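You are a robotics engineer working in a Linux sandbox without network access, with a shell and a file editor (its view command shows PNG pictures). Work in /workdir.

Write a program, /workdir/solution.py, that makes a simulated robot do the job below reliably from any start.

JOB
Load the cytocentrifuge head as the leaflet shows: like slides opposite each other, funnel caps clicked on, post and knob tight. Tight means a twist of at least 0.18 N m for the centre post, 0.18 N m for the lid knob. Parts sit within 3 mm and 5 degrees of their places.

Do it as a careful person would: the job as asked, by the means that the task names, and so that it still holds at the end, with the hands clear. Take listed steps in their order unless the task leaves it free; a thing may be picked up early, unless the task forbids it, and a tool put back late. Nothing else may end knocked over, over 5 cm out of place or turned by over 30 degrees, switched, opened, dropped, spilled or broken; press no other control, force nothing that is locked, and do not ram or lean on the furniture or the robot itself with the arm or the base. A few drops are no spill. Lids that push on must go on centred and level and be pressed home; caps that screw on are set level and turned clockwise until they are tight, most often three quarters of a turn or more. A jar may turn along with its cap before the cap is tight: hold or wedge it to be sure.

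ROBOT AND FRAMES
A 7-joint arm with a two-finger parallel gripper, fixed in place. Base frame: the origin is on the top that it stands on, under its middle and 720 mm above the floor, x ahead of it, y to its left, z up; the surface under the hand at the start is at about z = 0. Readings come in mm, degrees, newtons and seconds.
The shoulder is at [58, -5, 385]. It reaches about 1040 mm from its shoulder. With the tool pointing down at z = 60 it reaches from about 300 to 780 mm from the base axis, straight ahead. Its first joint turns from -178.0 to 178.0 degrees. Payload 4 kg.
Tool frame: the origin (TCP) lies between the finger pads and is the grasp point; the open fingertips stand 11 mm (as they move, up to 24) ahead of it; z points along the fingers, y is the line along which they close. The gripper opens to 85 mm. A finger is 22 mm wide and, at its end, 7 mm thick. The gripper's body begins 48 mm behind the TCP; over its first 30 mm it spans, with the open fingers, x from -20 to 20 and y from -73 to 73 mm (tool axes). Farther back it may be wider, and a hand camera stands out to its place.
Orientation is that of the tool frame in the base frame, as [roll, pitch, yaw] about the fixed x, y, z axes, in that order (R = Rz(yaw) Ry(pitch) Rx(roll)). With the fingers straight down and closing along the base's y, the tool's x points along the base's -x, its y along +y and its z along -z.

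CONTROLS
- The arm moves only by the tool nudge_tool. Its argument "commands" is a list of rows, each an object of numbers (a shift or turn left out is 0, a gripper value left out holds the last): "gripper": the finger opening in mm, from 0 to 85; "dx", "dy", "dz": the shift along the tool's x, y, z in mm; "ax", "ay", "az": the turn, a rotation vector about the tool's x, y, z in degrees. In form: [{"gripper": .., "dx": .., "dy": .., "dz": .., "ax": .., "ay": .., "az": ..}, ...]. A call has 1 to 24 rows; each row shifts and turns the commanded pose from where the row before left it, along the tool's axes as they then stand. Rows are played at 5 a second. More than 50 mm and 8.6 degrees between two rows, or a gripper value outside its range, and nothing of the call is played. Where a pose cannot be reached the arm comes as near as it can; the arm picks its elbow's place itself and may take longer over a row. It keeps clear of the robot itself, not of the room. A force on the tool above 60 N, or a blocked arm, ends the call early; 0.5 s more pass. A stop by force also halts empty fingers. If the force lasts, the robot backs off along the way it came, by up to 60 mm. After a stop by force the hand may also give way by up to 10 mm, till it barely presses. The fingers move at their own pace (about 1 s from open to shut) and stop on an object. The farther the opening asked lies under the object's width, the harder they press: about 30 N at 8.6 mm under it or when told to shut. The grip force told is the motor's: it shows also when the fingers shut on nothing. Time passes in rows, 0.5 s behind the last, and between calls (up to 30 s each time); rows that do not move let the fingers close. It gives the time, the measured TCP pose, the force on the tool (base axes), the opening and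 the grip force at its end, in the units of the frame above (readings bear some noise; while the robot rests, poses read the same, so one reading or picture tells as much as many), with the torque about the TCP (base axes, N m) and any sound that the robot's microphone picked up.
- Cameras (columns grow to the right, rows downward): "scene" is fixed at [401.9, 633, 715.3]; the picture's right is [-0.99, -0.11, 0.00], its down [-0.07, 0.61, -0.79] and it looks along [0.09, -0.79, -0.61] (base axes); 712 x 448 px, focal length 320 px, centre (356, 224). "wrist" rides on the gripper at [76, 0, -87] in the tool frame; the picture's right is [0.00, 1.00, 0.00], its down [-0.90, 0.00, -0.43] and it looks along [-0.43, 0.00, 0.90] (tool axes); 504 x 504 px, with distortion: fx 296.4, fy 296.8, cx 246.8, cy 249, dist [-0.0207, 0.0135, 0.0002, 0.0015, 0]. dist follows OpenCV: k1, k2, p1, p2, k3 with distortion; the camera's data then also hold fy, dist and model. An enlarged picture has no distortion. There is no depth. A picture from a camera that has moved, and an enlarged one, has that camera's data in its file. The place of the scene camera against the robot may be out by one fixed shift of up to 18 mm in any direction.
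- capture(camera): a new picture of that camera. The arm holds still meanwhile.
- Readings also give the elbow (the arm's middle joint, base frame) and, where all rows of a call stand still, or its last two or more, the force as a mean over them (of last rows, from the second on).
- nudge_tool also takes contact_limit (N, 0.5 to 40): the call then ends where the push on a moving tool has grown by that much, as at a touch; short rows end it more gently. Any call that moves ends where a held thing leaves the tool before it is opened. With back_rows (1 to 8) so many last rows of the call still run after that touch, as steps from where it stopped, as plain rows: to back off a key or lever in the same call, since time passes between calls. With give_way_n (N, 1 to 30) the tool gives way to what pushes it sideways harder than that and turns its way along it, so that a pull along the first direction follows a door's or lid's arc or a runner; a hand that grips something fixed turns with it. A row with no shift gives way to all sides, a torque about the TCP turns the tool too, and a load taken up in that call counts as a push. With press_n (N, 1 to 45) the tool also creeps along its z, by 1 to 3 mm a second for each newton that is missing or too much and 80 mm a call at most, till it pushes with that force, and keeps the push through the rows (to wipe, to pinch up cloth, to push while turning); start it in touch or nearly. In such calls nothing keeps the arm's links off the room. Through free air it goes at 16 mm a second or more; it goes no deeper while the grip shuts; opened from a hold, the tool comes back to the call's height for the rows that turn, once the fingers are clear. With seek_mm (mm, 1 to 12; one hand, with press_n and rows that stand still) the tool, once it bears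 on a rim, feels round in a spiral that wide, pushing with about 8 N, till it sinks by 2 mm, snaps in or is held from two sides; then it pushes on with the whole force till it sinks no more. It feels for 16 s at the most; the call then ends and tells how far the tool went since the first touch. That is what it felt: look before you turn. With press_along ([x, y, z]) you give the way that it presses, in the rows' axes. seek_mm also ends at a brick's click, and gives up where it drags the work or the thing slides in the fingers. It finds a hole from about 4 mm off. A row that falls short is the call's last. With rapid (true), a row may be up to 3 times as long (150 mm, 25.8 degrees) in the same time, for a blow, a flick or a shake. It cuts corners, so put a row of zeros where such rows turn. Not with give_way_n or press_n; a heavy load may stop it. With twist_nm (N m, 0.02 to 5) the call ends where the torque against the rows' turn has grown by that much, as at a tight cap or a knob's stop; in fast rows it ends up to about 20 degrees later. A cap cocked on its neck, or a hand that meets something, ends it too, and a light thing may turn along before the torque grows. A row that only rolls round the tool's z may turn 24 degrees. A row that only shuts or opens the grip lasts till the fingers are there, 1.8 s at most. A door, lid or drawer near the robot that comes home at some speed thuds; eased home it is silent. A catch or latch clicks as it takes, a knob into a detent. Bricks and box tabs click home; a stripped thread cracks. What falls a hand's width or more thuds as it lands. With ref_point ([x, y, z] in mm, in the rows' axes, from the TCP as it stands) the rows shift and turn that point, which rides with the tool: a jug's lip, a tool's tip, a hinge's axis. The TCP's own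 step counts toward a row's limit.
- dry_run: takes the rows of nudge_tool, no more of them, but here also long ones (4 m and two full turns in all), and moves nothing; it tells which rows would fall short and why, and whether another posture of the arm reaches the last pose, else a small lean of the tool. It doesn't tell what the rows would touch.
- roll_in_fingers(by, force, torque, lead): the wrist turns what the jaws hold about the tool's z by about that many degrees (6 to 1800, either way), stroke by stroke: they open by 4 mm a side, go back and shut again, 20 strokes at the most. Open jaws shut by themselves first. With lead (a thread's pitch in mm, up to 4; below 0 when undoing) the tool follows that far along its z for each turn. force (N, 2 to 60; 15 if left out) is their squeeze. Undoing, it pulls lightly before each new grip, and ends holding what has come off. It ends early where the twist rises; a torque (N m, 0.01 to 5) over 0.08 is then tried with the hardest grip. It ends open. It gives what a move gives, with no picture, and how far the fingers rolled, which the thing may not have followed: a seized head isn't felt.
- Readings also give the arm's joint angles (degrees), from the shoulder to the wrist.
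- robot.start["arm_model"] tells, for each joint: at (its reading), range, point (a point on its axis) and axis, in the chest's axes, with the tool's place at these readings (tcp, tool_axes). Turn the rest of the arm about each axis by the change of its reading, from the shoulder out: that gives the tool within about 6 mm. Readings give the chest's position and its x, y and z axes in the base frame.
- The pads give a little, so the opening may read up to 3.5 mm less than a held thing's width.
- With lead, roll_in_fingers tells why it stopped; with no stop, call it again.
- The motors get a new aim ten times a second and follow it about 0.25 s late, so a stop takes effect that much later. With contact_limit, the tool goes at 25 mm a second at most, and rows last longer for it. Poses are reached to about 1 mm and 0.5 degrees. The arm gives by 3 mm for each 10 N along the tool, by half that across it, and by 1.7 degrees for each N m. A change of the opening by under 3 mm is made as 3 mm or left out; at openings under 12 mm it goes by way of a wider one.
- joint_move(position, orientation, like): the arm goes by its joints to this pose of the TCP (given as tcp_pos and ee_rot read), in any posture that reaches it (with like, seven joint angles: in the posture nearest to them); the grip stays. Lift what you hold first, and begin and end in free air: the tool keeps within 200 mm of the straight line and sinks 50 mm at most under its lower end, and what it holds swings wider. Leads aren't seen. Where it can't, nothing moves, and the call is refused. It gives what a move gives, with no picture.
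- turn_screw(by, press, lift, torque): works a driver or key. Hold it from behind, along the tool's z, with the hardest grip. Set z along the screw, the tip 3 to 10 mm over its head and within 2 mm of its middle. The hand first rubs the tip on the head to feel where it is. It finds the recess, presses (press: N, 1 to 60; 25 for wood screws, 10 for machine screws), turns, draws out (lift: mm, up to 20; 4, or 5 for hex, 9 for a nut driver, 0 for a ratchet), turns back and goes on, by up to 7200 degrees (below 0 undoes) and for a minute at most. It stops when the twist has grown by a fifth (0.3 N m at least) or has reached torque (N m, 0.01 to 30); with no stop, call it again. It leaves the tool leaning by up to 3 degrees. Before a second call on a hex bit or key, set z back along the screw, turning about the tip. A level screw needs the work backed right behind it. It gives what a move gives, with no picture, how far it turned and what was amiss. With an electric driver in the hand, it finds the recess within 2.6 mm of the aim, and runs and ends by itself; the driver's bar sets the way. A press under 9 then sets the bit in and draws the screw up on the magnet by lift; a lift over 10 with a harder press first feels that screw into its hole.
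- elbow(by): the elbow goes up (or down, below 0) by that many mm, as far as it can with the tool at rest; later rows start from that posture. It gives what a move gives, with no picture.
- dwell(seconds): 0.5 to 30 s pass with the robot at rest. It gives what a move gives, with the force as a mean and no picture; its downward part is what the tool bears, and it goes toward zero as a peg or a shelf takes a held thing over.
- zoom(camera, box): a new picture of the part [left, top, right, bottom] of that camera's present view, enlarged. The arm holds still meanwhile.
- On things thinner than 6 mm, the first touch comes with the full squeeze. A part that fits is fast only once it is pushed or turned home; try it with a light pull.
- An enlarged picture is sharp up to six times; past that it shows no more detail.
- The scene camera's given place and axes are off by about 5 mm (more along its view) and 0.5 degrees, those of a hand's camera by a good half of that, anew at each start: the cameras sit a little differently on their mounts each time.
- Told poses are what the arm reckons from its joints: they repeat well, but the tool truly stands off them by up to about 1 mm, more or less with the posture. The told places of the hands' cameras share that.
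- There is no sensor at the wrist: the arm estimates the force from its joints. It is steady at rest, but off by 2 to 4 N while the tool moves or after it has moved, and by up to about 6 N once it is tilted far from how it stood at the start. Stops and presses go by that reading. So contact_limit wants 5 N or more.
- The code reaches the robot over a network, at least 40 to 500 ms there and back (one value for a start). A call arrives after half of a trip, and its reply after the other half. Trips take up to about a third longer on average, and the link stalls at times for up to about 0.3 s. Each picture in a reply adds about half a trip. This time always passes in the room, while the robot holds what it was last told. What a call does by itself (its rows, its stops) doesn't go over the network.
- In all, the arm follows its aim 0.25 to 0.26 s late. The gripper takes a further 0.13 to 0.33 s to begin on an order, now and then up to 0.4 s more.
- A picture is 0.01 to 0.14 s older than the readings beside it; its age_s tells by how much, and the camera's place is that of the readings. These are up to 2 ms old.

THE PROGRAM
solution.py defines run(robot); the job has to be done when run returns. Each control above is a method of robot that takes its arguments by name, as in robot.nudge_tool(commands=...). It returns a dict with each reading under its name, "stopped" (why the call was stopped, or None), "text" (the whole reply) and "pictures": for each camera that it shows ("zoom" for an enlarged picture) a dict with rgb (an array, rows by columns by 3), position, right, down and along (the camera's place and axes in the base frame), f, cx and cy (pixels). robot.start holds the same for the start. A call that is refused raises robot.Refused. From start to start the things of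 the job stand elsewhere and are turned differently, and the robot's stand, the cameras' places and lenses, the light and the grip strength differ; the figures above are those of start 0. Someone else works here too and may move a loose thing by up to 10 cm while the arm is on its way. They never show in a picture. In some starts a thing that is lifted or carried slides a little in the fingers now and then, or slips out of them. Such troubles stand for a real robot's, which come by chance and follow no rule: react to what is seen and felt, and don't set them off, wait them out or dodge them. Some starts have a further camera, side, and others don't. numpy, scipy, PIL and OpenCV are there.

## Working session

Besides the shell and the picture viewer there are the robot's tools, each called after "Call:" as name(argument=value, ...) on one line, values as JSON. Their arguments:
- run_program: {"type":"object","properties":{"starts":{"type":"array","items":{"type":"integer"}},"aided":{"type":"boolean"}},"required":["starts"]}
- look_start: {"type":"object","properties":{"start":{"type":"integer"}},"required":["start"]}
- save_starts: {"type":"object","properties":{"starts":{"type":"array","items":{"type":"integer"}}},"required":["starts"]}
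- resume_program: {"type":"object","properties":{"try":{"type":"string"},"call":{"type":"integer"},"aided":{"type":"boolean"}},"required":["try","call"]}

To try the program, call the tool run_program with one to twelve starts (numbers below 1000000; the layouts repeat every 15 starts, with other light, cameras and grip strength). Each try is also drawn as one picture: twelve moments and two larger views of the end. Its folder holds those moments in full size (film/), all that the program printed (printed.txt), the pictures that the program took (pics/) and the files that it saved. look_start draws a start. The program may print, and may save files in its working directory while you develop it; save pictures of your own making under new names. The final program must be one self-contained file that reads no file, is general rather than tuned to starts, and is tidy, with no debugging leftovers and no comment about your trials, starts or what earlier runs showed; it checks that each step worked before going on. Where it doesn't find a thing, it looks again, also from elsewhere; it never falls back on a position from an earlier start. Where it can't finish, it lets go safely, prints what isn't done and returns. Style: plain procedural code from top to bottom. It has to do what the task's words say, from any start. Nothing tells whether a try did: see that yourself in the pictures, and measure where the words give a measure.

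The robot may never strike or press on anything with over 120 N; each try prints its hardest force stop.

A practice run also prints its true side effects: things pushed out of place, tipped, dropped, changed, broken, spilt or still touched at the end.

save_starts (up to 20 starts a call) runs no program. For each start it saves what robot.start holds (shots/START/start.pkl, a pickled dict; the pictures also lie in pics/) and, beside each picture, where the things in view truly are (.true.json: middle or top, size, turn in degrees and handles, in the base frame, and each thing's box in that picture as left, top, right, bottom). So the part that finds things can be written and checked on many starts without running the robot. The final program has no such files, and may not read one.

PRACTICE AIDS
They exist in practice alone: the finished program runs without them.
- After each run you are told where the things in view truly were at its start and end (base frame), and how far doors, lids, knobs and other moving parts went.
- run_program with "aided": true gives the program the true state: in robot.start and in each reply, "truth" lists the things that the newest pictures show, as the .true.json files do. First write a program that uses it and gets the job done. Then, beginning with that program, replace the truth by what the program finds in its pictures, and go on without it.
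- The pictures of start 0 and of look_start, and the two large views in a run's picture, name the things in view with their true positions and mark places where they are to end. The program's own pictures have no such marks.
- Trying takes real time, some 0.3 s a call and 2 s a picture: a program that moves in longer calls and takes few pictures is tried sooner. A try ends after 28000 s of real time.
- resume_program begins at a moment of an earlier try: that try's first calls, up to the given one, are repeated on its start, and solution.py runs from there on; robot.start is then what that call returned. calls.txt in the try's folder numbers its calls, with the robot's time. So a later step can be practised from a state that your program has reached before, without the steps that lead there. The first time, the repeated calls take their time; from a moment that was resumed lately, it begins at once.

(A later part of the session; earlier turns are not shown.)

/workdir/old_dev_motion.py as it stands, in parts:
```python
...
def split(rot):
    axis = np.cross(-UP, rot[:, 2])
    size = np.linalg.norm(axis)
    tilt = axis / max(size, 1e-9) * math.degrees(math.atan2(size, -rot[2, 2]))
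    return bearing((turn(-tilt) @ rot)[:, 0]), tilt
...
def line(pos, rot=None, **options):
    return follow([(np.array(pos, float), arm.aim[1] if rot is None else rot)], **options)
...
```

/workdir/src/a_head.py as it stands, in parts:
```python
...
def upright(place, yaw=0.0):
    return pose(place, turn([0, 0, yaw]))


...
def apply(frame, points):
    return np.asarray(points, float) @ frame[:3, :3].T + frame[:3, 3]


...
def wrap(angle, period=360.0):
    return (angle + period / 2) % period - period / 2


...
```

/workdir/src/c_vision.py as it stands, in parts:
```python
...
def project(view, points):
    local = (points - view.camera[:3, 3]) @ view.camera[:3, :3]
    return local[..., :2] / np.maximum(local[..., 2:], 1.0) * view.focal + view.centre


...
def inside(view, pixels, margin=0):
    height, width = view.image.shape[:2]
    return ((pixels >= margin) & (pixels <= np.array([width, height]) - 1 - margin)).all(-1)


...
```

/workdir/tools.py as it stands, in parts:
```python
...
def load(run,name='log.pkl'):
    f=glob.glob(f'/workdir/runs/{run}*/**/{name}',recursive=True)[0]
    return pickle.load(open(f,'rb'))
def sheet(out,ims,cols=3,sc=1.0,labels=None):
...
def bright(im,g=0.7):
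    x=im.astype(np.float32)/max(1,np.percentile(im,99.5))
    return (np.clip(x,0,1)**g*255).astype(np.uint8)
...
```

```bash
cd /workdir && cat src/c_vision.py src/d_motion.py
```

```text
# ---------------------------------------------------------------- matching a shape to pictures
# A view holds a picture without distortion, its camera's pose (x right, y down, z along) and the
# solids that stand in its way.

def project(view, points):
    local = (points - view.camera[:3, 3]) @ view.camera[:3, :3]
    return local[..., :2] / np.maximum(local[..., 2:], 1.0) * view.focal + view.centre


def unproject(view, pixels, z):
    """Where the rays through these pixels meet the level z."""
    flat = (np.asarray(pixels, float) - view.centre) / view.focal
    rays = np.concatenate([flat, np.ones_like(flat[..., :1])], -1) @ view.camera[:3, :3].T
    return view.camera[:3, 3] + rays * ((z - view.camera[2, 3]) / np.minimum(rays[..., 2:], -1e-3))


def inside(view, pixels, margin=0):
    height, width = view.image.shape[:2]
    return ((pixels >= margin) & (pixels <= np.array([width, height]) - 1 - margin)).all(-1)


def hidden(points, eye, solids):
    result = np.zeros(points.shape[:-1], bool)
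    for planes in solids:
        start = points @ planes[:, :3].T + planes[:, 3] + 0.06
        slope = (eye - points) @ planes[:, :3].T
        crossing = -start / np.where(np.abs(slope) < 1e-9, 1e-9, slope)
        enter = np.where(slope <= -1e-9, crossing, 0).max(-1).clip(0)
        leave = np.where(slope > -1e-9, crossing, 1).min(-1).clip(None, 1)
        result |= enter < leave
    return result


def outline(model, frame, view, length=22, samples=8):
    """The shape's edges that a view shows, in pieces of about that many pixels: (piece, sample, xyz)."""
    eye = apply(inverse(frame), view.camera[:3, 3])
    step = length * np.linalg.norm(eye - 30 * UP) / view.focal
    lines = list(model.lines)
    for x, y, z0, r0, z1, r1 in model.drums:
        to_eye = eye - (x, y, z0)
        cosine = (r0 + (r1 - r0) / (z1 - z0) * to_eye[2]) / max(np.linalg.norm(to_eye[:2]), 1e-6)
        for side in (-1, 1) if abs(cosine) < 0.9 else ():
            out = heading(bearing(to_eye) + side * math.degrees(math.acos(cosine)))
            lines.append(np.array([(x, y, z0) + r0 * out, (x, y, z1) + r1 * out]))
    pieces = [np.zeros((0, samples, 3))]
    for a, b in lines:
        count = max(1, round(np.linalg.norm(b - a) / step))
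        share = (np.arange(count * samples) + 1.5) / (count * samples + 2)
        pieces.append((a + share[:, None] * (b - a)).reshape(count, samples, 3))
    straight = np.concatenate(pieces)
    touching = sum((straight @ planes[:, :3].T + planes[:, 3]).max(-1).mean(-1) < 0.02 for planes in model.solids)
    pieces = [straight[np.broadcast_to(touching < 2, len(straight))]]
    for x, y, z, radius in model.rings:
        count = max(6, round(2 * math.pi * radius / step))
        angle = np.arange(count * samples) * 2 * math.pi / (count * samples)
        ring = np.stack([x + radius * np.cos(angle), y + radius * np.sin(angle), np.full_like(angle, z)], -1)
        pieces.append(ring.reshape(count, samples, 3))
    pieces = np.concatenate(pieces)
    pixels = project(view, apply(frame, pieces))
    keep = inside(view, pixels, 3).all(1) & (np.linalg.norm(pixels[:, -1] - pixels[:, 0], axis=-1) > length / 5)
    pieces = pieces[keep]
    solids = model.solids + moved_solids(view.solids, inverse(frame))
    return pieces[~hidden(pieces[:, [0, samples // 2, -1]], eye, solids).any(1)]


def edge_field(view, blur):
    """Edge directions as complex numbers of twice the angle, near 1 in size on any clear edge."""
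    if not view.fields:
        smooth = cv2.GaussianBlur(view.image, (0, 0), 1.1)
        gx, gy = cv2.Sobel(smooth, -1, 1, 0), cv2.Sobel(smooth, -1, 0, 1)
        energy = (gx * gx + gy * gy).sum(-1)
        field = np.dstack([(gx * gx - gy * gy).sum(-1), (2 * gx * gy).sum(-1)])
        view.fields[0] = field / (energy + 6 * np.median(energy) + 1e-3)[..., None]
    if blur not in view.fields:
        view.fields[blur] = cv2.GaussianBlur(view.fields[0], (0, 0), blur)
    return view.fields[blur][..., 0] + 1j * view.fields[blur][..., 1]


def agreement(view, pieces, rots, places, blur):
    """For each trial pose: how well the picture's edges run along the pieces."""
    field = edge_field(view, blur)
    ends = np.einsum("nij,pkj->npki", rots, pieces[:, [0, -1]], optimize=True) + places[:, None, None]
    pixels = project(view, ends)
    along = (pixels[:, :, 1] - pixels[:, :, 0]) @ np.array([1, 1j])
    middle = pixels.mean(2).round().astype(int)
    seen = inside(view, middle)
    middle[~seen] = 0
    value = -(field[middle[..., 1], middle[..., 0]] * np.conj(along ** 2)).real / (np.abs(along) ** 2 + 1e-9)
    return (value * seen).sum(1)


def varied(frame, changes, pivot):
    """Rotations and places of a pose after changes (shift, turn about a pivot), all in its own axes."""
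    rots = frame[:3, :3] @ turn(changes[:, 3:])
    return rots, apply(frame, changes[:, :3] + pivot) - rots @ pivot


def changed(frame, change, pivot):
    rots, places = varied(frame, np.array([change]), pivot)
    return pose(places[0], rots[0])


def search(model, frame, views, span, pivot):
    """The best pose within a span about a guess, by a random search that narrows step by step."""
    random = np.random.default_rng(0)
    outlines = [outline(model, frame, view, 12, 2) for view in views]
    outlines = [pieces[random.permutation(len(pieces))[:170]] for pieces in outlines]
    changes = random.uniform(-1, 1, (3000, 6)) * span
    changes[:500] *= 0.3
    for blur, spread, count in ((4, 0.12, 50), (2.5, 0.06, 25), (1.5, 0.03, 10), (1, 0.015, 4), (1, 0, 1)):
        rots, places = varied(frame, changes, pivot)
        score = sum(agreement(view, pieces, rots, places, blur) for view, pieces in zip(views, outlines))
        best = changes[np.argsort(-score)[:count]]
        changes = np.vstack([best, best[np.arange(1000) % count] + random.normal(0, spread, (1000, 6)) * span])
        changes = changes.clip(-1.3 * span, 1.3 * span)
    return changed(frame, best[0], pivot)


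def find_edges(view, points, window):
    """For each piece: its normal, its middle, the offset of the edge found near it, and a weight."""
    pixels = project(view, points)
    along = pixels[:, -1] - pixels[:, 0]
    normal = along[:, ::-1] * (1, -1) / np.linalg.norm(along, axis=1, keepdims=True)
    offsets = np.arange(-window - 4, window + 5)
    grid = (pixels[:, :, None] + normal[:, None, None] * offsets[:, None]).astype(np.float32)
    strips = cv2.remap(view.image, grid.reshape(len(points), -1, 2), None, cv2.INTER_LINEAR,
                       borderMode=cv2.BORDER_REPLICATE).reshape(len(points), -1, len(offsets), 3)
    slope = np.linalg.norm(gaussian_filter1d(strips.mean(1), 1.0, axis=1, order=1), axis=-1)
    before, here, after = slope[:, 3:-5], slope[:, 4:-4], slope[:, 5:-3]
    floor = np.percentile(slope, 25) * 2.5 + 0.15
    strength = np.where((here > before) & (here >= after) & (here > floor), here / (here + 2 * floor), 0)
    pick = (strength * np.exp(-(offsets[4:-4] / window) ** 2)).argmax(1)
    rows = np.arange(len(points))
    a, b, c = before[rows, pick], here[rows, pick], after[rows, pick]
    offset = offsets[4:-4][pick] + (0.5 * (a - c) / np.minimum(a - 2 * b + c, -1e-6)).clip(-0.5, 0.5)
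    return normal, pixels.mean(1), offset, strength[rows, pick]


def matches(model, frame, view, window):
    pieces = outline(model, frame, view)
    if len(pieces) == 0:
        return None
    normal, middle, offset, weight = find_edges(view, apply(frame, pieces), window)
    return SimpleNamespace(view=view, points=pieces.mean(1), normal=normal, offset=offset, weight=weight,
                           goal=project(view, apply(frame, pieces.mean(1))) + normal * offset[:, None])


def misses(match, frame, view):
    return ((project(view, apply(frame, match.points)) - match.goal) * match.normal).sum(1) * match.weight


def share_seen(model, frame, views):
    """The share of the shape's visible edges that the pictures confirm."""
    found = [m for m in (matches(model, frame, view, 3) for view in views) if m]
    hits = sum(int(((np.abs(m.offset) < 1.6) & (m.weight > 0)).sum()) for m in found)
    return hits / max(12, sum(len(m.offset) for m in found))


def fit(model, guess, views, span, pivot=(0, 0, 0), searching=True):
    """The pose of a shape near a guess, and the share of its edges seen there.

    The span gives how far the guess may be off: along and about the shape's own x, y and z."""
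    span, pivot = np.array(span, float), np.array(pivot, float)
    frame = search(model, guess, views, span, pivot) if searching else guess
    back = inverse(guess) @ frame
    change = np.concatenate([apply(back, pivot) - pivot, rotvec(back)])
    free = span > 0

    def frame_at(values):
        change[free] = values
        return changed(guess, change, pivot)

    def residuals(values):
        trial = frame_at(values)
        return np.concatenate([misses(m, trial, m.view) for m in found] + [values / span[free]])

    for window in (5, 3, 3):
        found = [m for m in (matches(model, frame, view, window) for view in views) if m]
        frame = frame_at(least_squares(residuals, change[free].copy(), loss="soft_l1", f_scale=0.4).x)
    return frame, share_seen(model, frame, views)


# ---------------------------------------------------------------- moving the arm
# arm.tool is the measured pose of the tool and arm.aim the pose last commanded. While the fingers
# hold a part, arm.part is its kind and arm.hold its pose in the tool frame.

SHOULDER = np.array([60.0, 0.0, 385.0])
WRIST_TO_TCP = 310.0
REACH = (256.0, 724.0)
CLEAR_HEIGHT = 165.0
ROW_KEYS = ("dx", "dy", "dz", "ax", "ay", "az")
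FINGERS_DOWN = np.diag([1.0, -1.0, -1.0])

arm = SimpleNamespace()


def hand(yaw, lean=0.0):
    """The tool pointing down with its camera towards yaw, the fingertips leaning towards that side."""
    return turn([0, 0, yaw]) @ FINGERS_DOWN @ turn([0, lean, 0])


def yaw_and_lean(tool):
    """Splits the tool's orientation into a yaw and a lean (a rotation vector in the tool's axes)."""
    axis = np.cross(-UP, tool[:3, 2])
    size = np.linalg.norm(axis)
    level = turn(-axis / max(size, 1e-9) * math.degrees(math.atan2(size, -tool[2, 2]))) @ tool[:3, :3]
    return yaw_of(level), rotvec(level.T @ tool[:3, :3])


def azimuth(frame):
    return bearing(frame[:3, 3] - SHOULDER)


def stretch(tool):
    return np.linalg.norm(tool[:3, 3] - WRIST_TO_TCP * tool[:3, 2] - SHOULDER)


def in_reach(tool):
    return REACH[0] <= stretch(tool) <= REACH[1]


def leaned_into_reach(tool):
    axis = np.cross(heading(azimuth(tool)), UP)
    for _ in range(100):
        if in_reach(tool):
            break
        tool = pose(tool[:3, 3], turn(axis * (0.5 if stretch(tool) > REACH[1] else -0.5)) @ tool[:3, :3])
    return tool


def note(reply):
    arm.tool = pose(reply["tcp_pos"], Rotation.from_euler("xyz", reply["ee_rot"], degrees=True).as_matrix())
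    arm.roll = reply["joint angles"][6]
    arm.force = np.array(reply["ft_force"])
    arm.opening = reply["opening"]
    return reply


def play(rows, **options):
    """Plays rows in as many calls as they need; tells why they stopped, if they did."""
    for first in range(0, len(rows), 24):
        stopped = note(arm.robot.nudge_tool(commands=rows[first:first + 24], **options))["stopped"]
        if stopped:
            arm.aim, arm.aim_known = arm.tool, False
            return stopped
    return None


def rows_through(poses, step):
    rows, last = [], arm.aim
    for goal in poses:
        shift, spin = goal[:3, 3] - last[:3, 3], rotvec(inverse(last) @ goal)
        count = max(1, math.ceil(max(np.linalg.norm(shift) / step, np.linalg.norm(spin) / 8.3)))
        for i in range(count):
            local = (last[:3, :3] @ turn(spin * i / count)).T @ shift
            rows.append(dict(zip(ROW_KEYS, (np.concatenate([local, spin]) / count).tolist())))
        last = goal
    return rows


def move(*poses, step=45, opening=None, **options):
    """Goes through poses in free air and comes to rest; tells why it stopped, if it did."""
    rows = rows_through(poses, step) + [{"dz": 0.0}] * 2
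    if opening is not None:
        rows[0]["gripper"] = float(opening)
    stopped = play(rows, **options)
    if stopped:
        return stopped
    error = inverse(poses[-1]) @ arm.tool
    if np.linalg.norm(error[:3, 3]) > 5 or np.linalg.norm(rotvec(error)) > 3:
        arm.aim, arm.aim_known = arm.tool, False
        return "fell short"
    trust = 0.4 if arm.aim_known else 1.0
    arm.aim, arm.aim_known = poses[-1] @ pose(error[:3, 3] * trust, turn(rotvec(error) * trust)), True
    return None


def set_fingers(opening):
    play([{"gripper": float(opening)}, {"dz": 0.0}, {"dz": 0.0}])


def route(goal, way):
    """Poses that lead up, across and down to a goal. The hand turns the way that its last joint allows."""
    (yaw0, lean0), (yaw1, lean1) = yaw_and_lean(arm.aim), yaw_and_lean(goal)
    roll0 = arm.roll + wrap(yaw0 - azimuth(arm.aim) - arm.roll)
    roll1 = wrap(yaw1 - azimuth(goal))
    if way:
        roll1 -= math.copysign(360, roll1)
    yaw0, yaw1 = azimuth(arm.aim) + roll0, azimuth(goal) + roll1
    below = 25 if arm.part is None else np.linalg.norm(arm.hold[:3, 3]) + 5
    start, end = arm.aim[:3, 3].copy(), goal[:3, 3].copy()
    start[2] = end[2] = max(start[2], end[2], CLEAR_HEIGHT + below)
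    count = math.ceil(max(np.linalg.norm(end - start) / 45, (abs(yaw1 - yaw0) + np.linalg.norm(lean1 - lean0)) / 8, 1))
    return [leaned_into_reach(pose(start + (end - start) * u, hand(yaw0 + (yaw1 - yaw0) * u) @ turn(lean0 + (lean1 - lean0) * u)))
            for u in np.linspace(0, 1, count + 1)] + [goal]


def travel(goal, opening=None):
    for way in (0, 0, 1):
        stopped = move(*route(goal, way), opening=opening)
        if not stopped:
            return
    raise Trouble(f"the arm did not get to {goal[:3, 3].round()}: {stopped}")


# ---------------------------------------------------------------- the hand camera

def camera_pose(picture):
    axes = np.column_stack([picture["right"], picture["down"], picture["along"]])
    return pose(picture["position"], Rotation.from_matrix(axes).as_matrix())


def begin(robot):
    arm.robot, arm.part, arm.hold = robot, None, None
    note(robot.start)
    arm.aim, arm.aim_known = arm.tool, True
    picture = robot.start["pictures"]["wrist"]
    arm.mount = inverse(arm.tool) @ camera_pose(picture)
    arm.mount_error = np.eye(4)
    arm.lens = SimpleNamespace(focal=picture["f"], centre=np.array([picture["cx"], picture["cy"]]),
                               size=np.array(picture["rgb"].shape[1::-1]))


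def enlarge(left, top, side):
    """A view of a square part of the hand camera's picture."""
    picture = arm.robot.zoom(camera="wrist", box=[left, top, left + side, top + side])["pictures"]["zoom"]
    told = camera_pose(picture)
    solids = hand_shape(arm.opening).solids
    if arm.part is not None:
        solids = solids + moved_solids(arm.part.model.solids, arm.hold)
    return SimpleNamespace(image=picture["rgb"].astype(np.float32), told=told, camera=told @ arm.mount_error,
                           focal=picture["f"], centre=np.array([picture["cx"], picture["cy"]]) - 0.5,
                           solids=moved_solids(solids, arm.tool), fields={})


def look(model, frame, margin):
    """A view that just holds a shape at a pose, with a margin round it."""
    points = [point for line in model.lines for point in line]
    points += [np.array(ring[:3]) + ring[3] * heading(a) for ring in model.rings for a in range(0, 360, 30)]
    whole = SimpleNamespace(camera=arm.tool @ arm.mount @ arm.mount_error, **vars(arm.lens))
    pixels = project(whole, apply(frame, points)).clip(0, whole.size)
    border = margin * whole.focal / np.linalg.norm(whole.camera[:3, 3] - apply(frame, np.mean(points, 0)))
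    side = int(np.clip(np.ptp(pixels, axis=0).max() + 2 * border, whole.size.min() / 5, whole.size.min() - 8))
    left, top = ((pixels.min(0) + pixels.max(0) - side) / 2).clip(0, whole.size - side)
    return enlarge(int(left), int(top), side)


def camera_over(point, yaw, distance, slant=0.0):
    """The tool pose that puts the camera at a distance over a point, slanting towards the side of yaw."""
    eye = point + distance * (UP * math.cos(math.radians(slant)) + heading(yaw) * math.sin(math.radians(slant)))
    rot = hand(yaw)
    for _ in range(3):
        rot = leaned_into_reach(pose(eye - rot @ arm.mount[:3, 3], rot))[:3, :3]
    return leaned_into_reach(pose(eye - rot @ arm.mount[:3, 3], rot))


SURVEY = ([(660, a, 22) for a in (-32, 0, 32)] + [(430, a, 0) for a in (50, 0, -50)]
          + [(330, a, -20) for a in (-45, 5, 55)])


def survey():
    """Views of the whole work space from above."""
    views = []
    side = int(0.6 * arm.lens.size.min())
    for radius, bearing_from_base, lean in SURVEY:
        place = SHOULDER * (1, 1, 0) + radius * heading(bearing_from_base) + 335 * UP
        travel(leaned_into_reach(pose(place, hand(bearing_from_base, lean))), opening=85)
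        views += [enlarge(left, 0, side) for left in (0, int(arm.lens.size[0]) - side)]
    return views
```

```bash
cd /workdir && cat tools.py devv.py t2.py x1.py; ls runs runs/008_start4 shots/0
```

```text
import pickle,glob,cv2,numpy as np
def load(run,name='log.pkl'):
    f=glob.glob(f'/workdir/runs/{run}*/**/{name}',recursive=True)[0]
    return pickle.load(open(f,'rb'))
def sheet(out,ims,cols=3,sc=1.0,labels=None):
    ims=[cv2.resize(i,None,fx=sc,fy=sc,interpolation=cv2.INTER_AREA if sc<1 else cv2.INTER_CUBIC) for i in ims]
    h=max(i.shape[0] for i in ims); w=max(i.shape[1] for i in ims)
    rows=(len(ims)+cols-1)//cols
    M=np.zeros((rows*h,cols*w,3),np.uint8)
    for k,i in enumerate(ims):
        r,c=divmod(k,cols); M[r*h:r*h+i.shape[0],c*w:c*w+i.shape[1]]=i
        cv2.putText(M,str(labels[k] if labels is not None else k),(c*w+3,r*h+14),0,0.5,(255,255,0),1)
    cv2.imwrite('/workdir/v/'+out+'.png',M[:,:,::-1])
def bright(im,g=0.7):
    x=im.astype(np.float32)/max(1,np.percentile(im,99.5))
    return (np.clip(x,0,1)**g*255).astype(np.uint8)
def ray(p,u,v):
    d=p['along']+p['right']*(u-p['cx'])/p['f']+p['down']*(v-p['cy'])/p['f']
    return p['position'],d/np.linalg.norm(d)
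def onz(p,u,v,z):
    o,d=ray(p,u,v); return o+d*(z-o[2])/d[2]
def tri(obs):
    A=np.zeros((3,3));b=np.zeros(3)
    rs=[ray(p,u,v) for p,u,v in obs]
    for o,d in rs:
        M=np.eye(3)-np.outer(d,d);A+=M;b+=M@o
    x=np.linalg.solve(A,b)
    return x,max(np.linalg.norm(np.cross(x-o,d)) for o,d in rs)
def loc(x,c,yaw):
    a=np.radians(yaw);d=x-np.array([c[0],c[1],0]);return np.array([d[0]*np.cos(a)+d[1]*np.sin(a),-d[0]*np.sin(a)+d[1]*np.cos(a),d[2]])
import glob
for f in ('a_head','b_shapes','c_vision'): exec(open(f'/workdir/src/{f}.py').read())
from tools import load,sheet,bright
np.set_printoptions(precision=2,suppress=True,linewidth=160)
def mkview(l,corr=np.eye(4)):
    p=l['pic']; cam=pose(p['position'],np.column_stack([p['right'],p['down'],p['along']]))
    u,_,vt=np.linalg.svd(cam[:3,:3]); cam[:3,:3]=u@vt
    img=p['rgb']
    if 'dist' in p:
        K=np.array([[p['f'],0,p['cx']],[0,p['fy'],p['cy']],[0,0,1]]); K2=K.copy();K2[1,1]=p['f']
        img=cv2.undistort(img,K,np.array(p['dist']),None,K2)
    return SimpleNamespace(image=img.astype(np.float32),told=cam,camera=cam@corr,focal=p['f'],centre=np.array([p['cx'],p['cy']])-0.5,solids=[],fields={})
def overlay(view,*pairs,sc=1):
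    im=bright(view.image.astype(np.uint8)); im=cv2.resize(im,None,fx=sc,fy=sc)
    for model,frame in zip(pairs[::2],pairs[1::2]):
        pc=outline(model,frame,view)
        if not len(pc): continue
        n,m,off,w=find_edges(view,apply(frame,pc),3)
        for q,o,ww in zip(project(view,apply(frame,pc)),off,w):
            col=(0,255,0) if ww>0 and abs(o)<1.6 else (255,0,0)
            for s in q[1::2]: cv2.circle(im,tuple(((s+0.5)*sc-0.5).round().astype(int)),0,col,-1)
            for s in q[1::2]: cv2.circle(im,tuple(((s+0.5)*sc-0.5).round().astype(int)+[1,0]),0,col,-1)
    return im
exec(open('devv.py').read())
import sys
def corr_of(x): return pose(x[:3],turn(x[3:6]))
def bundle(L,specs,x0=np.zeros(6),fixcam=False,perview=0.0):
    G=[]
    for tags,model,g,span in specs:
        vs=[mkview(l,corr_of(x0)) for l in L if l['tag'] in tags]
        fs=[fit(model,g,[v],span)[0] for v in vs]
        G.append((model,g,vs,fs,[matches(model,f,v,3) for f,v in zip(fs,vs)],np.array(span)>0))
    def res(x):
        out=[x[:3]/3,x[3:6]/0.4]
        for k,(model,g,vs,fs,ms,free) in enumerate(G):
            f=changed(g,x[6+6*k:12+6*k]*free,np.zeros(3))
            for v,m in zip(vs,ms):
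                v.camera=v.told@corr_of(x0 if fixcam else x); out.append(misses(m,f,v))
        out.append(x[6:]*1e-3)
        return np.concatenate(out)
    x=least_squares(res,np.r_[x0,np.zeros(6*len(G))],loss='soft_l1',f_scale=1.5).x
    res(x); print('camera',x[:6])
    out=[]
    for k,(model,g,vs,fs,ms,free) in enumerate(G):
        f=changed(g,x[6+6*k:12+6*k]*free,np.zeros(3))
        each=[fit(model,f,[v],free*np.array([1.5,1.5,1.5,1,1,1])) for v in vs]
        print(specs[k][0],f[:3,3],round(yaw_of(f),2),'tilt',round(tilt_of(f),2),'rms',np.array([e[0][:3,3]-f[:3,3] for e in each]).std(0),'mean',np.array([e[0][:3,3]-f[:3,3] for e in each]).mean(0),np.array([e[1] for e in each]))
        out.append((f,vs,[e[0] for e in each]))
    return x[:6],out
def edges(model,f,vs,fs,win=7,lateral=True):
    # per-edge offsets; each view keeps only a shift across its line of sight
    fr=[]
    for v,e in zip(vs,fs):
        d=e[:3,3]+e[:3,:3]@[0,0,40]-f[:3,3]-f[:3,:3]@[0,0,40]; s=f[:3,3]+[0,0,40]-v.camera[:3,3]; s/=np.linalg.norm(s)
        fr.append(shifted(f,(d-s*(d@s))*lateral))
    items=[('L',shape([l],solids=model.solids),l) for l in model.lines]+[('R',shape(rings=[r],solids=model.solids),r) for r in model.rings]+[('D',shape(drums=[d],solids=model.solids),d) for d in model.drums]
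    for kind,sh,it in items:
        A=[];b=[];nv=0
        for v,e in zip(vs,fr):
            m=matches(sh,e,v,win)
            if not m or (m.weight>0).sum()<1: continue
            nv+=1
            for p,n,o,w in zip(m.points,m.normal,m.offset,m.weight):
                if w==0: continue
                if kind=='L': B=np.eye(3)
                else:
                    r=p-np.array([it[0],it[1],p[2]]); r/=np.linalg.norm(r); B=np.array([r,UP*(kind=='R'),[0,1,0]])
                A.append([w*(project(v,apply(e,p+0.01*d))-project(v,apply(e,p)))@n/0.01 for d in B]); b.append(w*o)
        if len(b)<5: continue
        A=np.array(A);b=np.array(b)
        x=least_squares(lambda x:np.r_[A@x-b,x*1.5],np.zeros(3),loss='soft_l1',f_scale=0.4).x
        if np.abs(x).max()>0.13 or kind!='L': print('  ',kind,np.array(it).ravel(),'->',x,'n',len(b),nv,'med',round(np.median(np.abs(A@x-b)),2))
if __name__=='__main__':
    L=load('005'); S=[4,4,3,0,0,4]
    specs=[(('hub',),HUB,upright([500,-72,0],138),S),(('clip',),CLIP,upright([471,153,4],137),S),(('funnel',),FUNNEL,upright([711,-113,4],137)@pose([0,14.3,0]),S),(('slide',),SLIDE,upright([429,108,4],137),[4,4,3,2,0,4]),(('bowl',),BOWL,upright([500,-72,0],138),S),(('cap',),CAP,upright([646,-168,4]),[4,4,3,0,0,0])]
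    x,_=bundle(L,specs[:2])
    x,out=bundle(L,specs,x,True)
    for s,o in zip(specs,out): print(s[0]); edges(s[1],*o)
    sheet('a',[overlay(o[1][k],s[1],o[2][k]) for s,o,k in zip(specs,out,(1,1,1,1,0,0))])
import pickle
def pack(v): return dict(vars(v),image=v.image.astype(np.uint8),fields={})
def run(robot):
    begin(robot)
    T=robot.start['truth']
    views=survey()
    out=dict(survey=[pack(v) for v in views],truth=T)
    bowl=upright(np.array(T[0]['centre'])*[1,1,0],T[0]['yaw'])
    cal=[]
    for yaw,dist,slant in ((0,300,15),(-130,170,25),(-45,170,5),(45,170,30),(130,170,15)):
        travel(camera_over(bowl[:3,3]+30*UP,yaw+azimuth(bowl),dist,slant))
        cal.append(pack(look(BOWL if dist>200 else HUB,bowl,10)))
    out['cal']=cal
    pickle.dump(out,open('data.pkl','wb'))
runs:
002_start3
003_start9
004_start9
005_start9
006_start4
007_start6
008_start11
008_start12
008_start14
008_start4
008_start6
008_start8

runs/008_start4:
calls.txt
data.pkl
film
film.png
pics
printed.txt
solution.py

shots/0:
pics
start.pkl
```

```bash
cd /workdir && cat > t4.py <<'E'
exec(open('devv.py').read())
import pickle,sys
def ld(n): 
    d=pickle.load(open(f'runs/008_start{n}/data.pkl','rb'))
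    for k in ('survey','cal'): d[k]=[SimpleNamespace(**dict(v,image=v['image'].astype(np.float32),fields={})) for v in d[k]]
    return d
if __name__=='__main__':
    d=ld(int(sys.argv[1]))
    print([ (t['name'] if 'name' in t else t.keys(),t['centre'],t['yaw']) for t in d['truth']])
    print(d['survey'][0].image.shape,d['survey'][0].focal)
    sheet('a',[v.image.astype(np.uint8) for v in d['survey']],6,0.6)
E
python3 t4.py 4; cat runs/008_start4/calls.txt | tail -5
```

```text
[('rotor bowl', [450.0, -27.0, 26.0], 40.0), ('carrier plate', [580.0, 177.0, 16.0], 45.0), ('slide clip', [672.0, 0.0, 33.0], 45.0), ('cell slide', [628.0, 44.0, 42.0], 45.0), ('sample funnel', [288.0, -411.0, 37.0], 44.0), ('slide clip', [721.0, 49.0, 33.0], 45.0), ('cell slide', [727.0, 143.0, 42.0], 45.0), ('sample funnel', [338.0, -362.0, 37.0], 44.0), ('slide clip', [771.0, 99.0, 33.0], 45.0), ('cell slide', [677.0, 93.0, 42.0], 45.0), ('sample funnel', [388.0, -313.0, 37.0], 44.0), ('slide clip', [820.0, 148.0, 33.0], 45.0), ('cell slide', [776.0, 192.0, 42.0], 45.0), ('sample funnel', [438.0, -264.0, 37.0], 44.0), ('rotor lid', [205.0, -234.0, 52.0], 44.0), ('funnel cap', [386.0, -197.0, 10.0], 44.0)]
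(504, 504, 3) 489.6
34 47.6 s zoom
35 52.1 s nudge_tool
36 52.2 s zoom
37 56.5 s nudge_tool
38 56.6 s zoom
```

View /workdir/v/a.png

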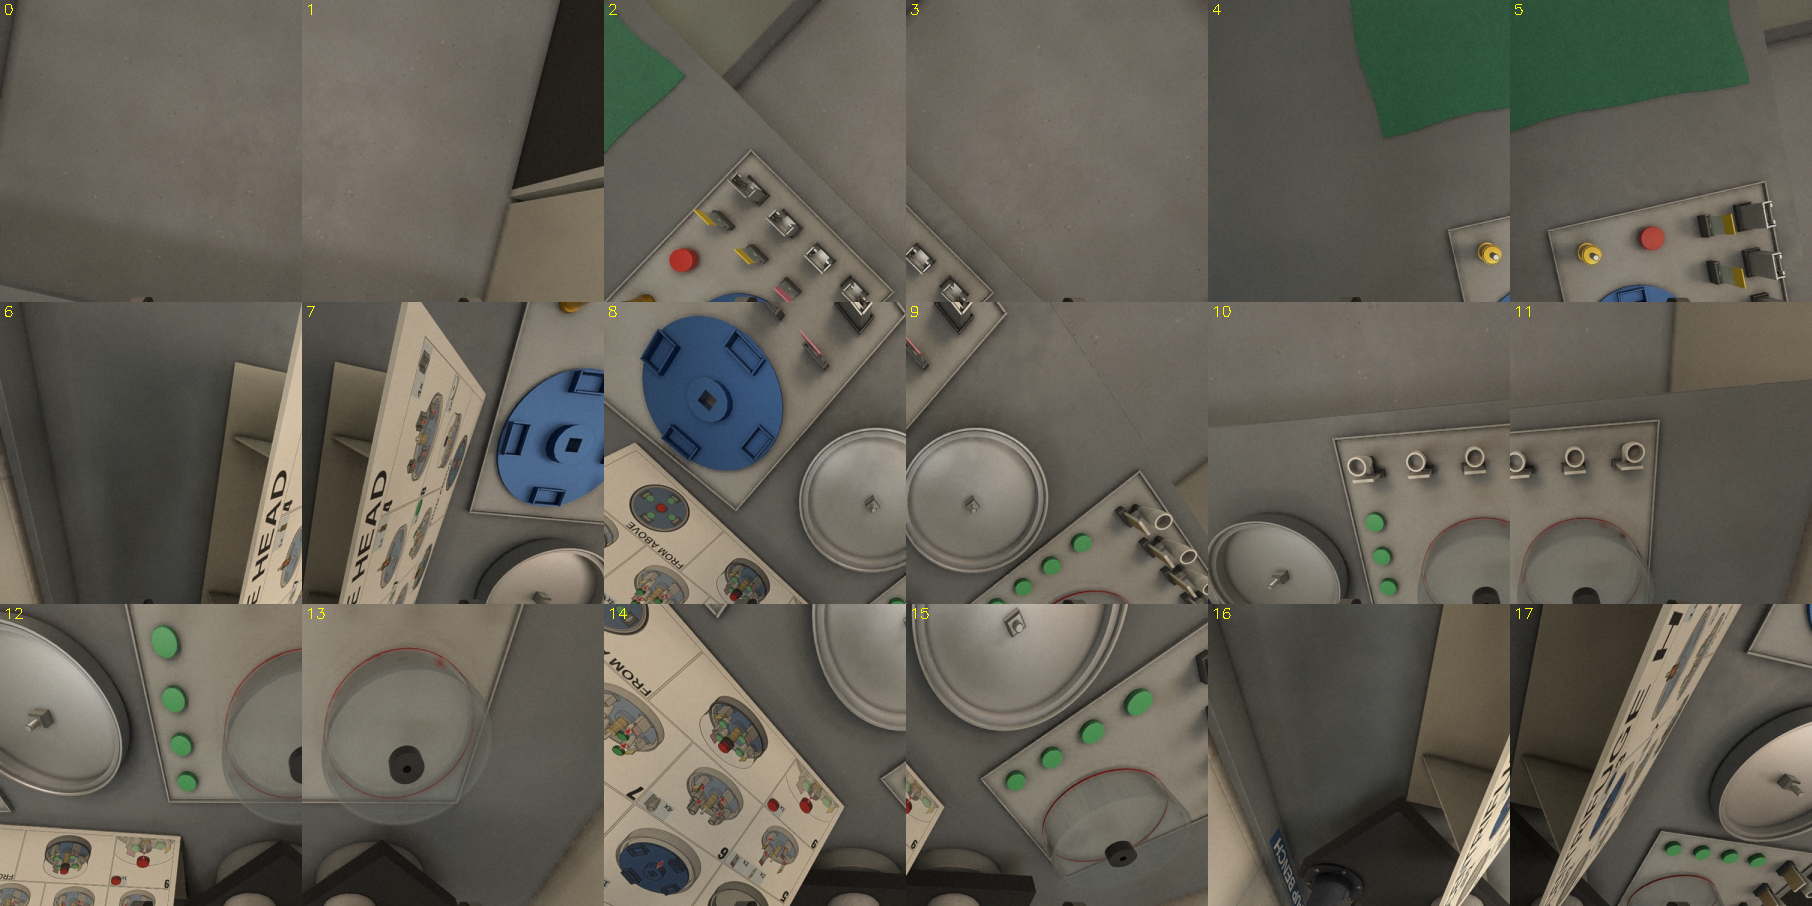

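View /workdir/start0/pics/000_scene.png

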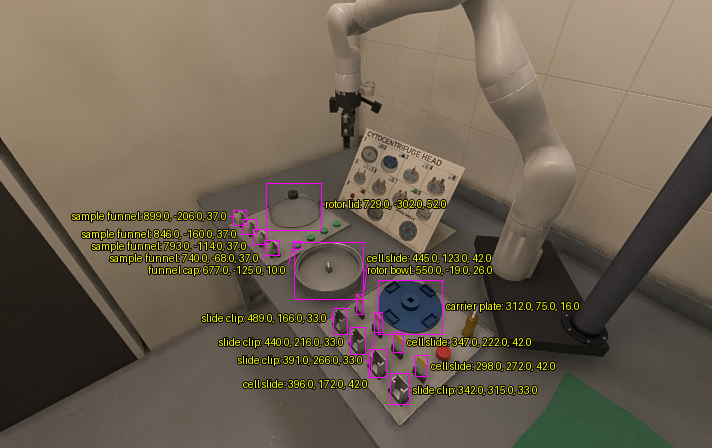

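```bash
cd /workdir && cat > t5.py <<'E'
exec(open('t4.py').read().split("if __name__")[0])
ims=[]
for n in (4,6,8,11,12,14):
    d=ld(n); R=2.0
    xs,ys=np.meshgrid(np.arange(1000,-50,-R),np.arange(560,-560,-R),indexing='ij')
    P=np.dstack([xs,ys,0*xs+2]); acc=np.zeros(P.shape); w=np.zeros(xs.shape)+1e-9
    for v in d['survey']:
        px=project(v,P).astype(np.float32); ok=inside(v,px,2)
        ray=P-v.camera[:3,3]; c=(-ray[...,2]/np.linalg.norm(ray,axis=-1))**30*ok*((ray@v.camera[:3,2])>0)
        acc+=cv2.remap(v.image,px,None,cv2.INTER_LINEAR)*c[...,None]; w+=c
    im=bright((acc/w[...,None]).astype(np.uint8))
    for x in range(0,1000,100): cv2.line(im,(0,int((1000-x)/R)),(8,int((1000-x)/R)),(255,255,0))
    for y in range(-500,600,100): cv2.line(im,(int((560-y)/R),0),(int((560-y)/R),8),(255,255,0))
    ims.append(im)
sheet('a',ims,3,labels=(4,6,8,11,12,14))
E
python3 t5.py
```

```text
(no output)
```

View /workdir/v/a.png

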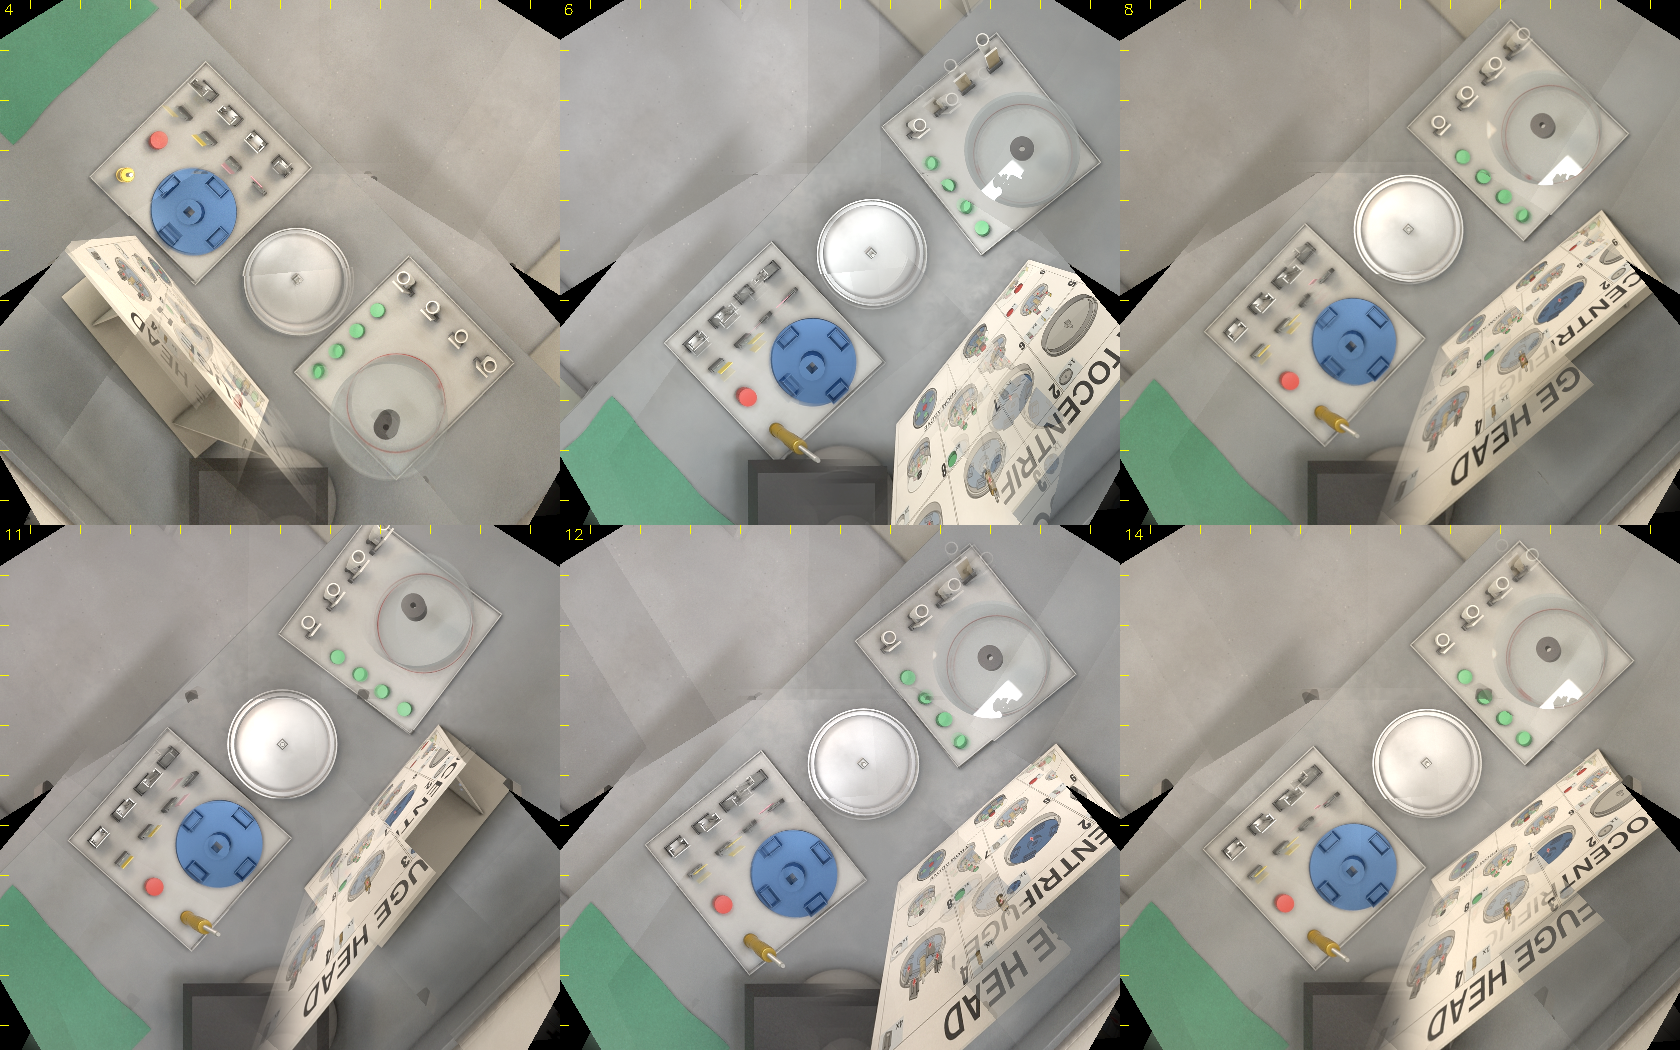

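```bash
cd /workdir && cat > t6.py <<'E'
exec(open('t4.py').read().split("if __name__")[0])
ims=[]
for n in (4,6,8,11,12,14):
    d=ld(n)
    px=np.concatenate([v.image[::8,::8].reshape(-1,3) for v in d['survey']])+1
    white=np.median(px/px.mean(1,keepdims=True),0); print(n,'white',white,'level',np.median(px))
    T=d['truth']; pl=[t for t in T if t['name']=='carrier plate'][0]; F=upright(np.array(pl['centre'])*[1,1,0],pl['yaw'])
    pts=[('plate',apply(F,(40,40,10))),('post',apply(F,(153,51,60))),('knob',apply(F,(154,-44,25)))]+[('cap',np.array(t['centre'])+[0,0,5]) for t in T if t['name']=='funnel cap']+[('slide',np.array(t['centre'])+[0,0,28]) for t in T if t['name']=='cell slide']
    for name,p in pts:
        out=[]
        for v in d['survey']:
            q=project(v,p)
            if inside(v,q,12) and (p-v.camera[:3,3])@v.camera[:3,2]>0:
                u,w=q.round().astype(int); hsv=cv2.cvtColor((v.image[w-7:w+8,u-7:u+8]/white/255).astype(np.float32),cv2.COLOR_RGB2HSV).reshape(-1,3)
                s=hsv[np.argsort(-hsv[:,1])[:40]]; out.append('%d/%.2f'%(np.median(wrap(s[:,0]-120)+120),np.median(s[:,1])))
        print('  ',name,' '.join(out))
E
python3 t6.py; python3 - <<'E'
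import glob,cv2,sys
sys.path.insert(0,'/workdir')
from tools import *
sheet('a',[cv2.imread(glob.glob(f'/workdir/shots/{n}/pics/*scene.png')[0])[:,:,::-1] for n in range(15)],5,0.5)
E
```

```text
4 white [1.07 1.02 0.92] level 94.0
   plate 215/0.55 215/0.62
   post 45/0.72 45/0.84
   knob 3/0.75 3/0.61
   cap 134/0.49 136/0.47 137/0.42 134/0.49 134/0.53
   slide -12/0.37
   slide 47/0.80 48/0.82
   slide -12/0.45
   slide 48/0.79 49/0.84
6 white [1.01 1.01 0.98] level 116.0
   plate 215/0.58 215/0.60 215/0.60 215/0.59
   post 42/0.95 42/0.91 42/0.89
   knob 2/0.70 2/0.71 3/0.72 3/0.73 2/0.70 2/0.70
   cap 131/0.37 136/0.47
   slide -13/0.44 -11/0.37 -14/0.43 -11/0.44 -12/0.43
   slide 47/0.81 48/0.79 48/0.54 47/0.77
   slide -13/0.45 -12/0.35 -14/0.43 -15/0.33 -12/0.43
   slide 47/0.80 47/0.78 49/0.50 47/0.77 47/0.78
8 white [1.06 1.02 0.92] level 93.0
   plate 215/0.60 216/0.61 216/0.61
   post 43/0.87 42/0.83 42/0.82
   knob 2/0.71 2/0.72 3/0.74 3/0.74 2/0.68 2/0.68
   cap 135/0.48
   slide -11/0.45 -13/0.35 -11/0.40
   slide 46/0.81 48/0.58 48/0.81 47/0.70 46/0.71
   slide -10/0.45 -14/0.34 -13/0.40 -9/0.38
   slide 46/0.80 46/0.80 48/0.70 45/0.64 44/0.61
11 white [1.04 1.   0.96] level 90.0
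   plate 216/0.61 215/0.61 215/0.58 215/0.60 216/0.60
   post 42/0.50 43/0.83 42/0.76 42/0.77
   knob 2/0.72 3/0.73 3/0.74 3/0.74 2/0.69 2/0.69
   cap 130/0.39 134/0.47
   cap 131/0.40 135/0.49
   cap 134/0.39 135/0.51
   slide 46/0.76 47/0.66
   slide 47/0.74 47/0.63 48/0.66
12 white [1.03 1.   0.97] level 119.0
   plate 215/0.59 216/0.61 216/0.60
   post 42/0.85 42/0.77 42/0.78
   knob 2/0.71 2/0.72 3/0.73 3/0.73 2/0.69 2/0.69
   cap 132/0.37 136/0.46
   slide -12/0.43 -14/0.27 62/0.08 -17/0.22
   slide 47/0.77 51/0.57 49/0.77 50/0.08 48/0.14
   slide -11/0.43 -15/0.26 -15/0.43 21/0.03 -14/0.04
   slide 48/0.77 48/0.76 49/0.42 48/0.21 47/0.31
14 white [1.07 1.01 0.92] level 127.0
   plate 215/0.58 215/0.59 216/0.59
   post 43/0.81 41/0.76 41/0.78
   knob 3/0.71 3/0.71 3/0.72 3/0.72 2/0.68 2/0.68
   cap 133/0.41 134/0.46
   slide -12/0.43 -16/0.28 -16/0.35
   slide 48/0.76 48/0.55 48/0.81 48/0.62 48/0.63
   slide -12/0.42 -14/0.29 -11/0.37 -16/0.35
   slide 46/0.80 47/0.78 49/0.65 47/0.67 48/0.66
```

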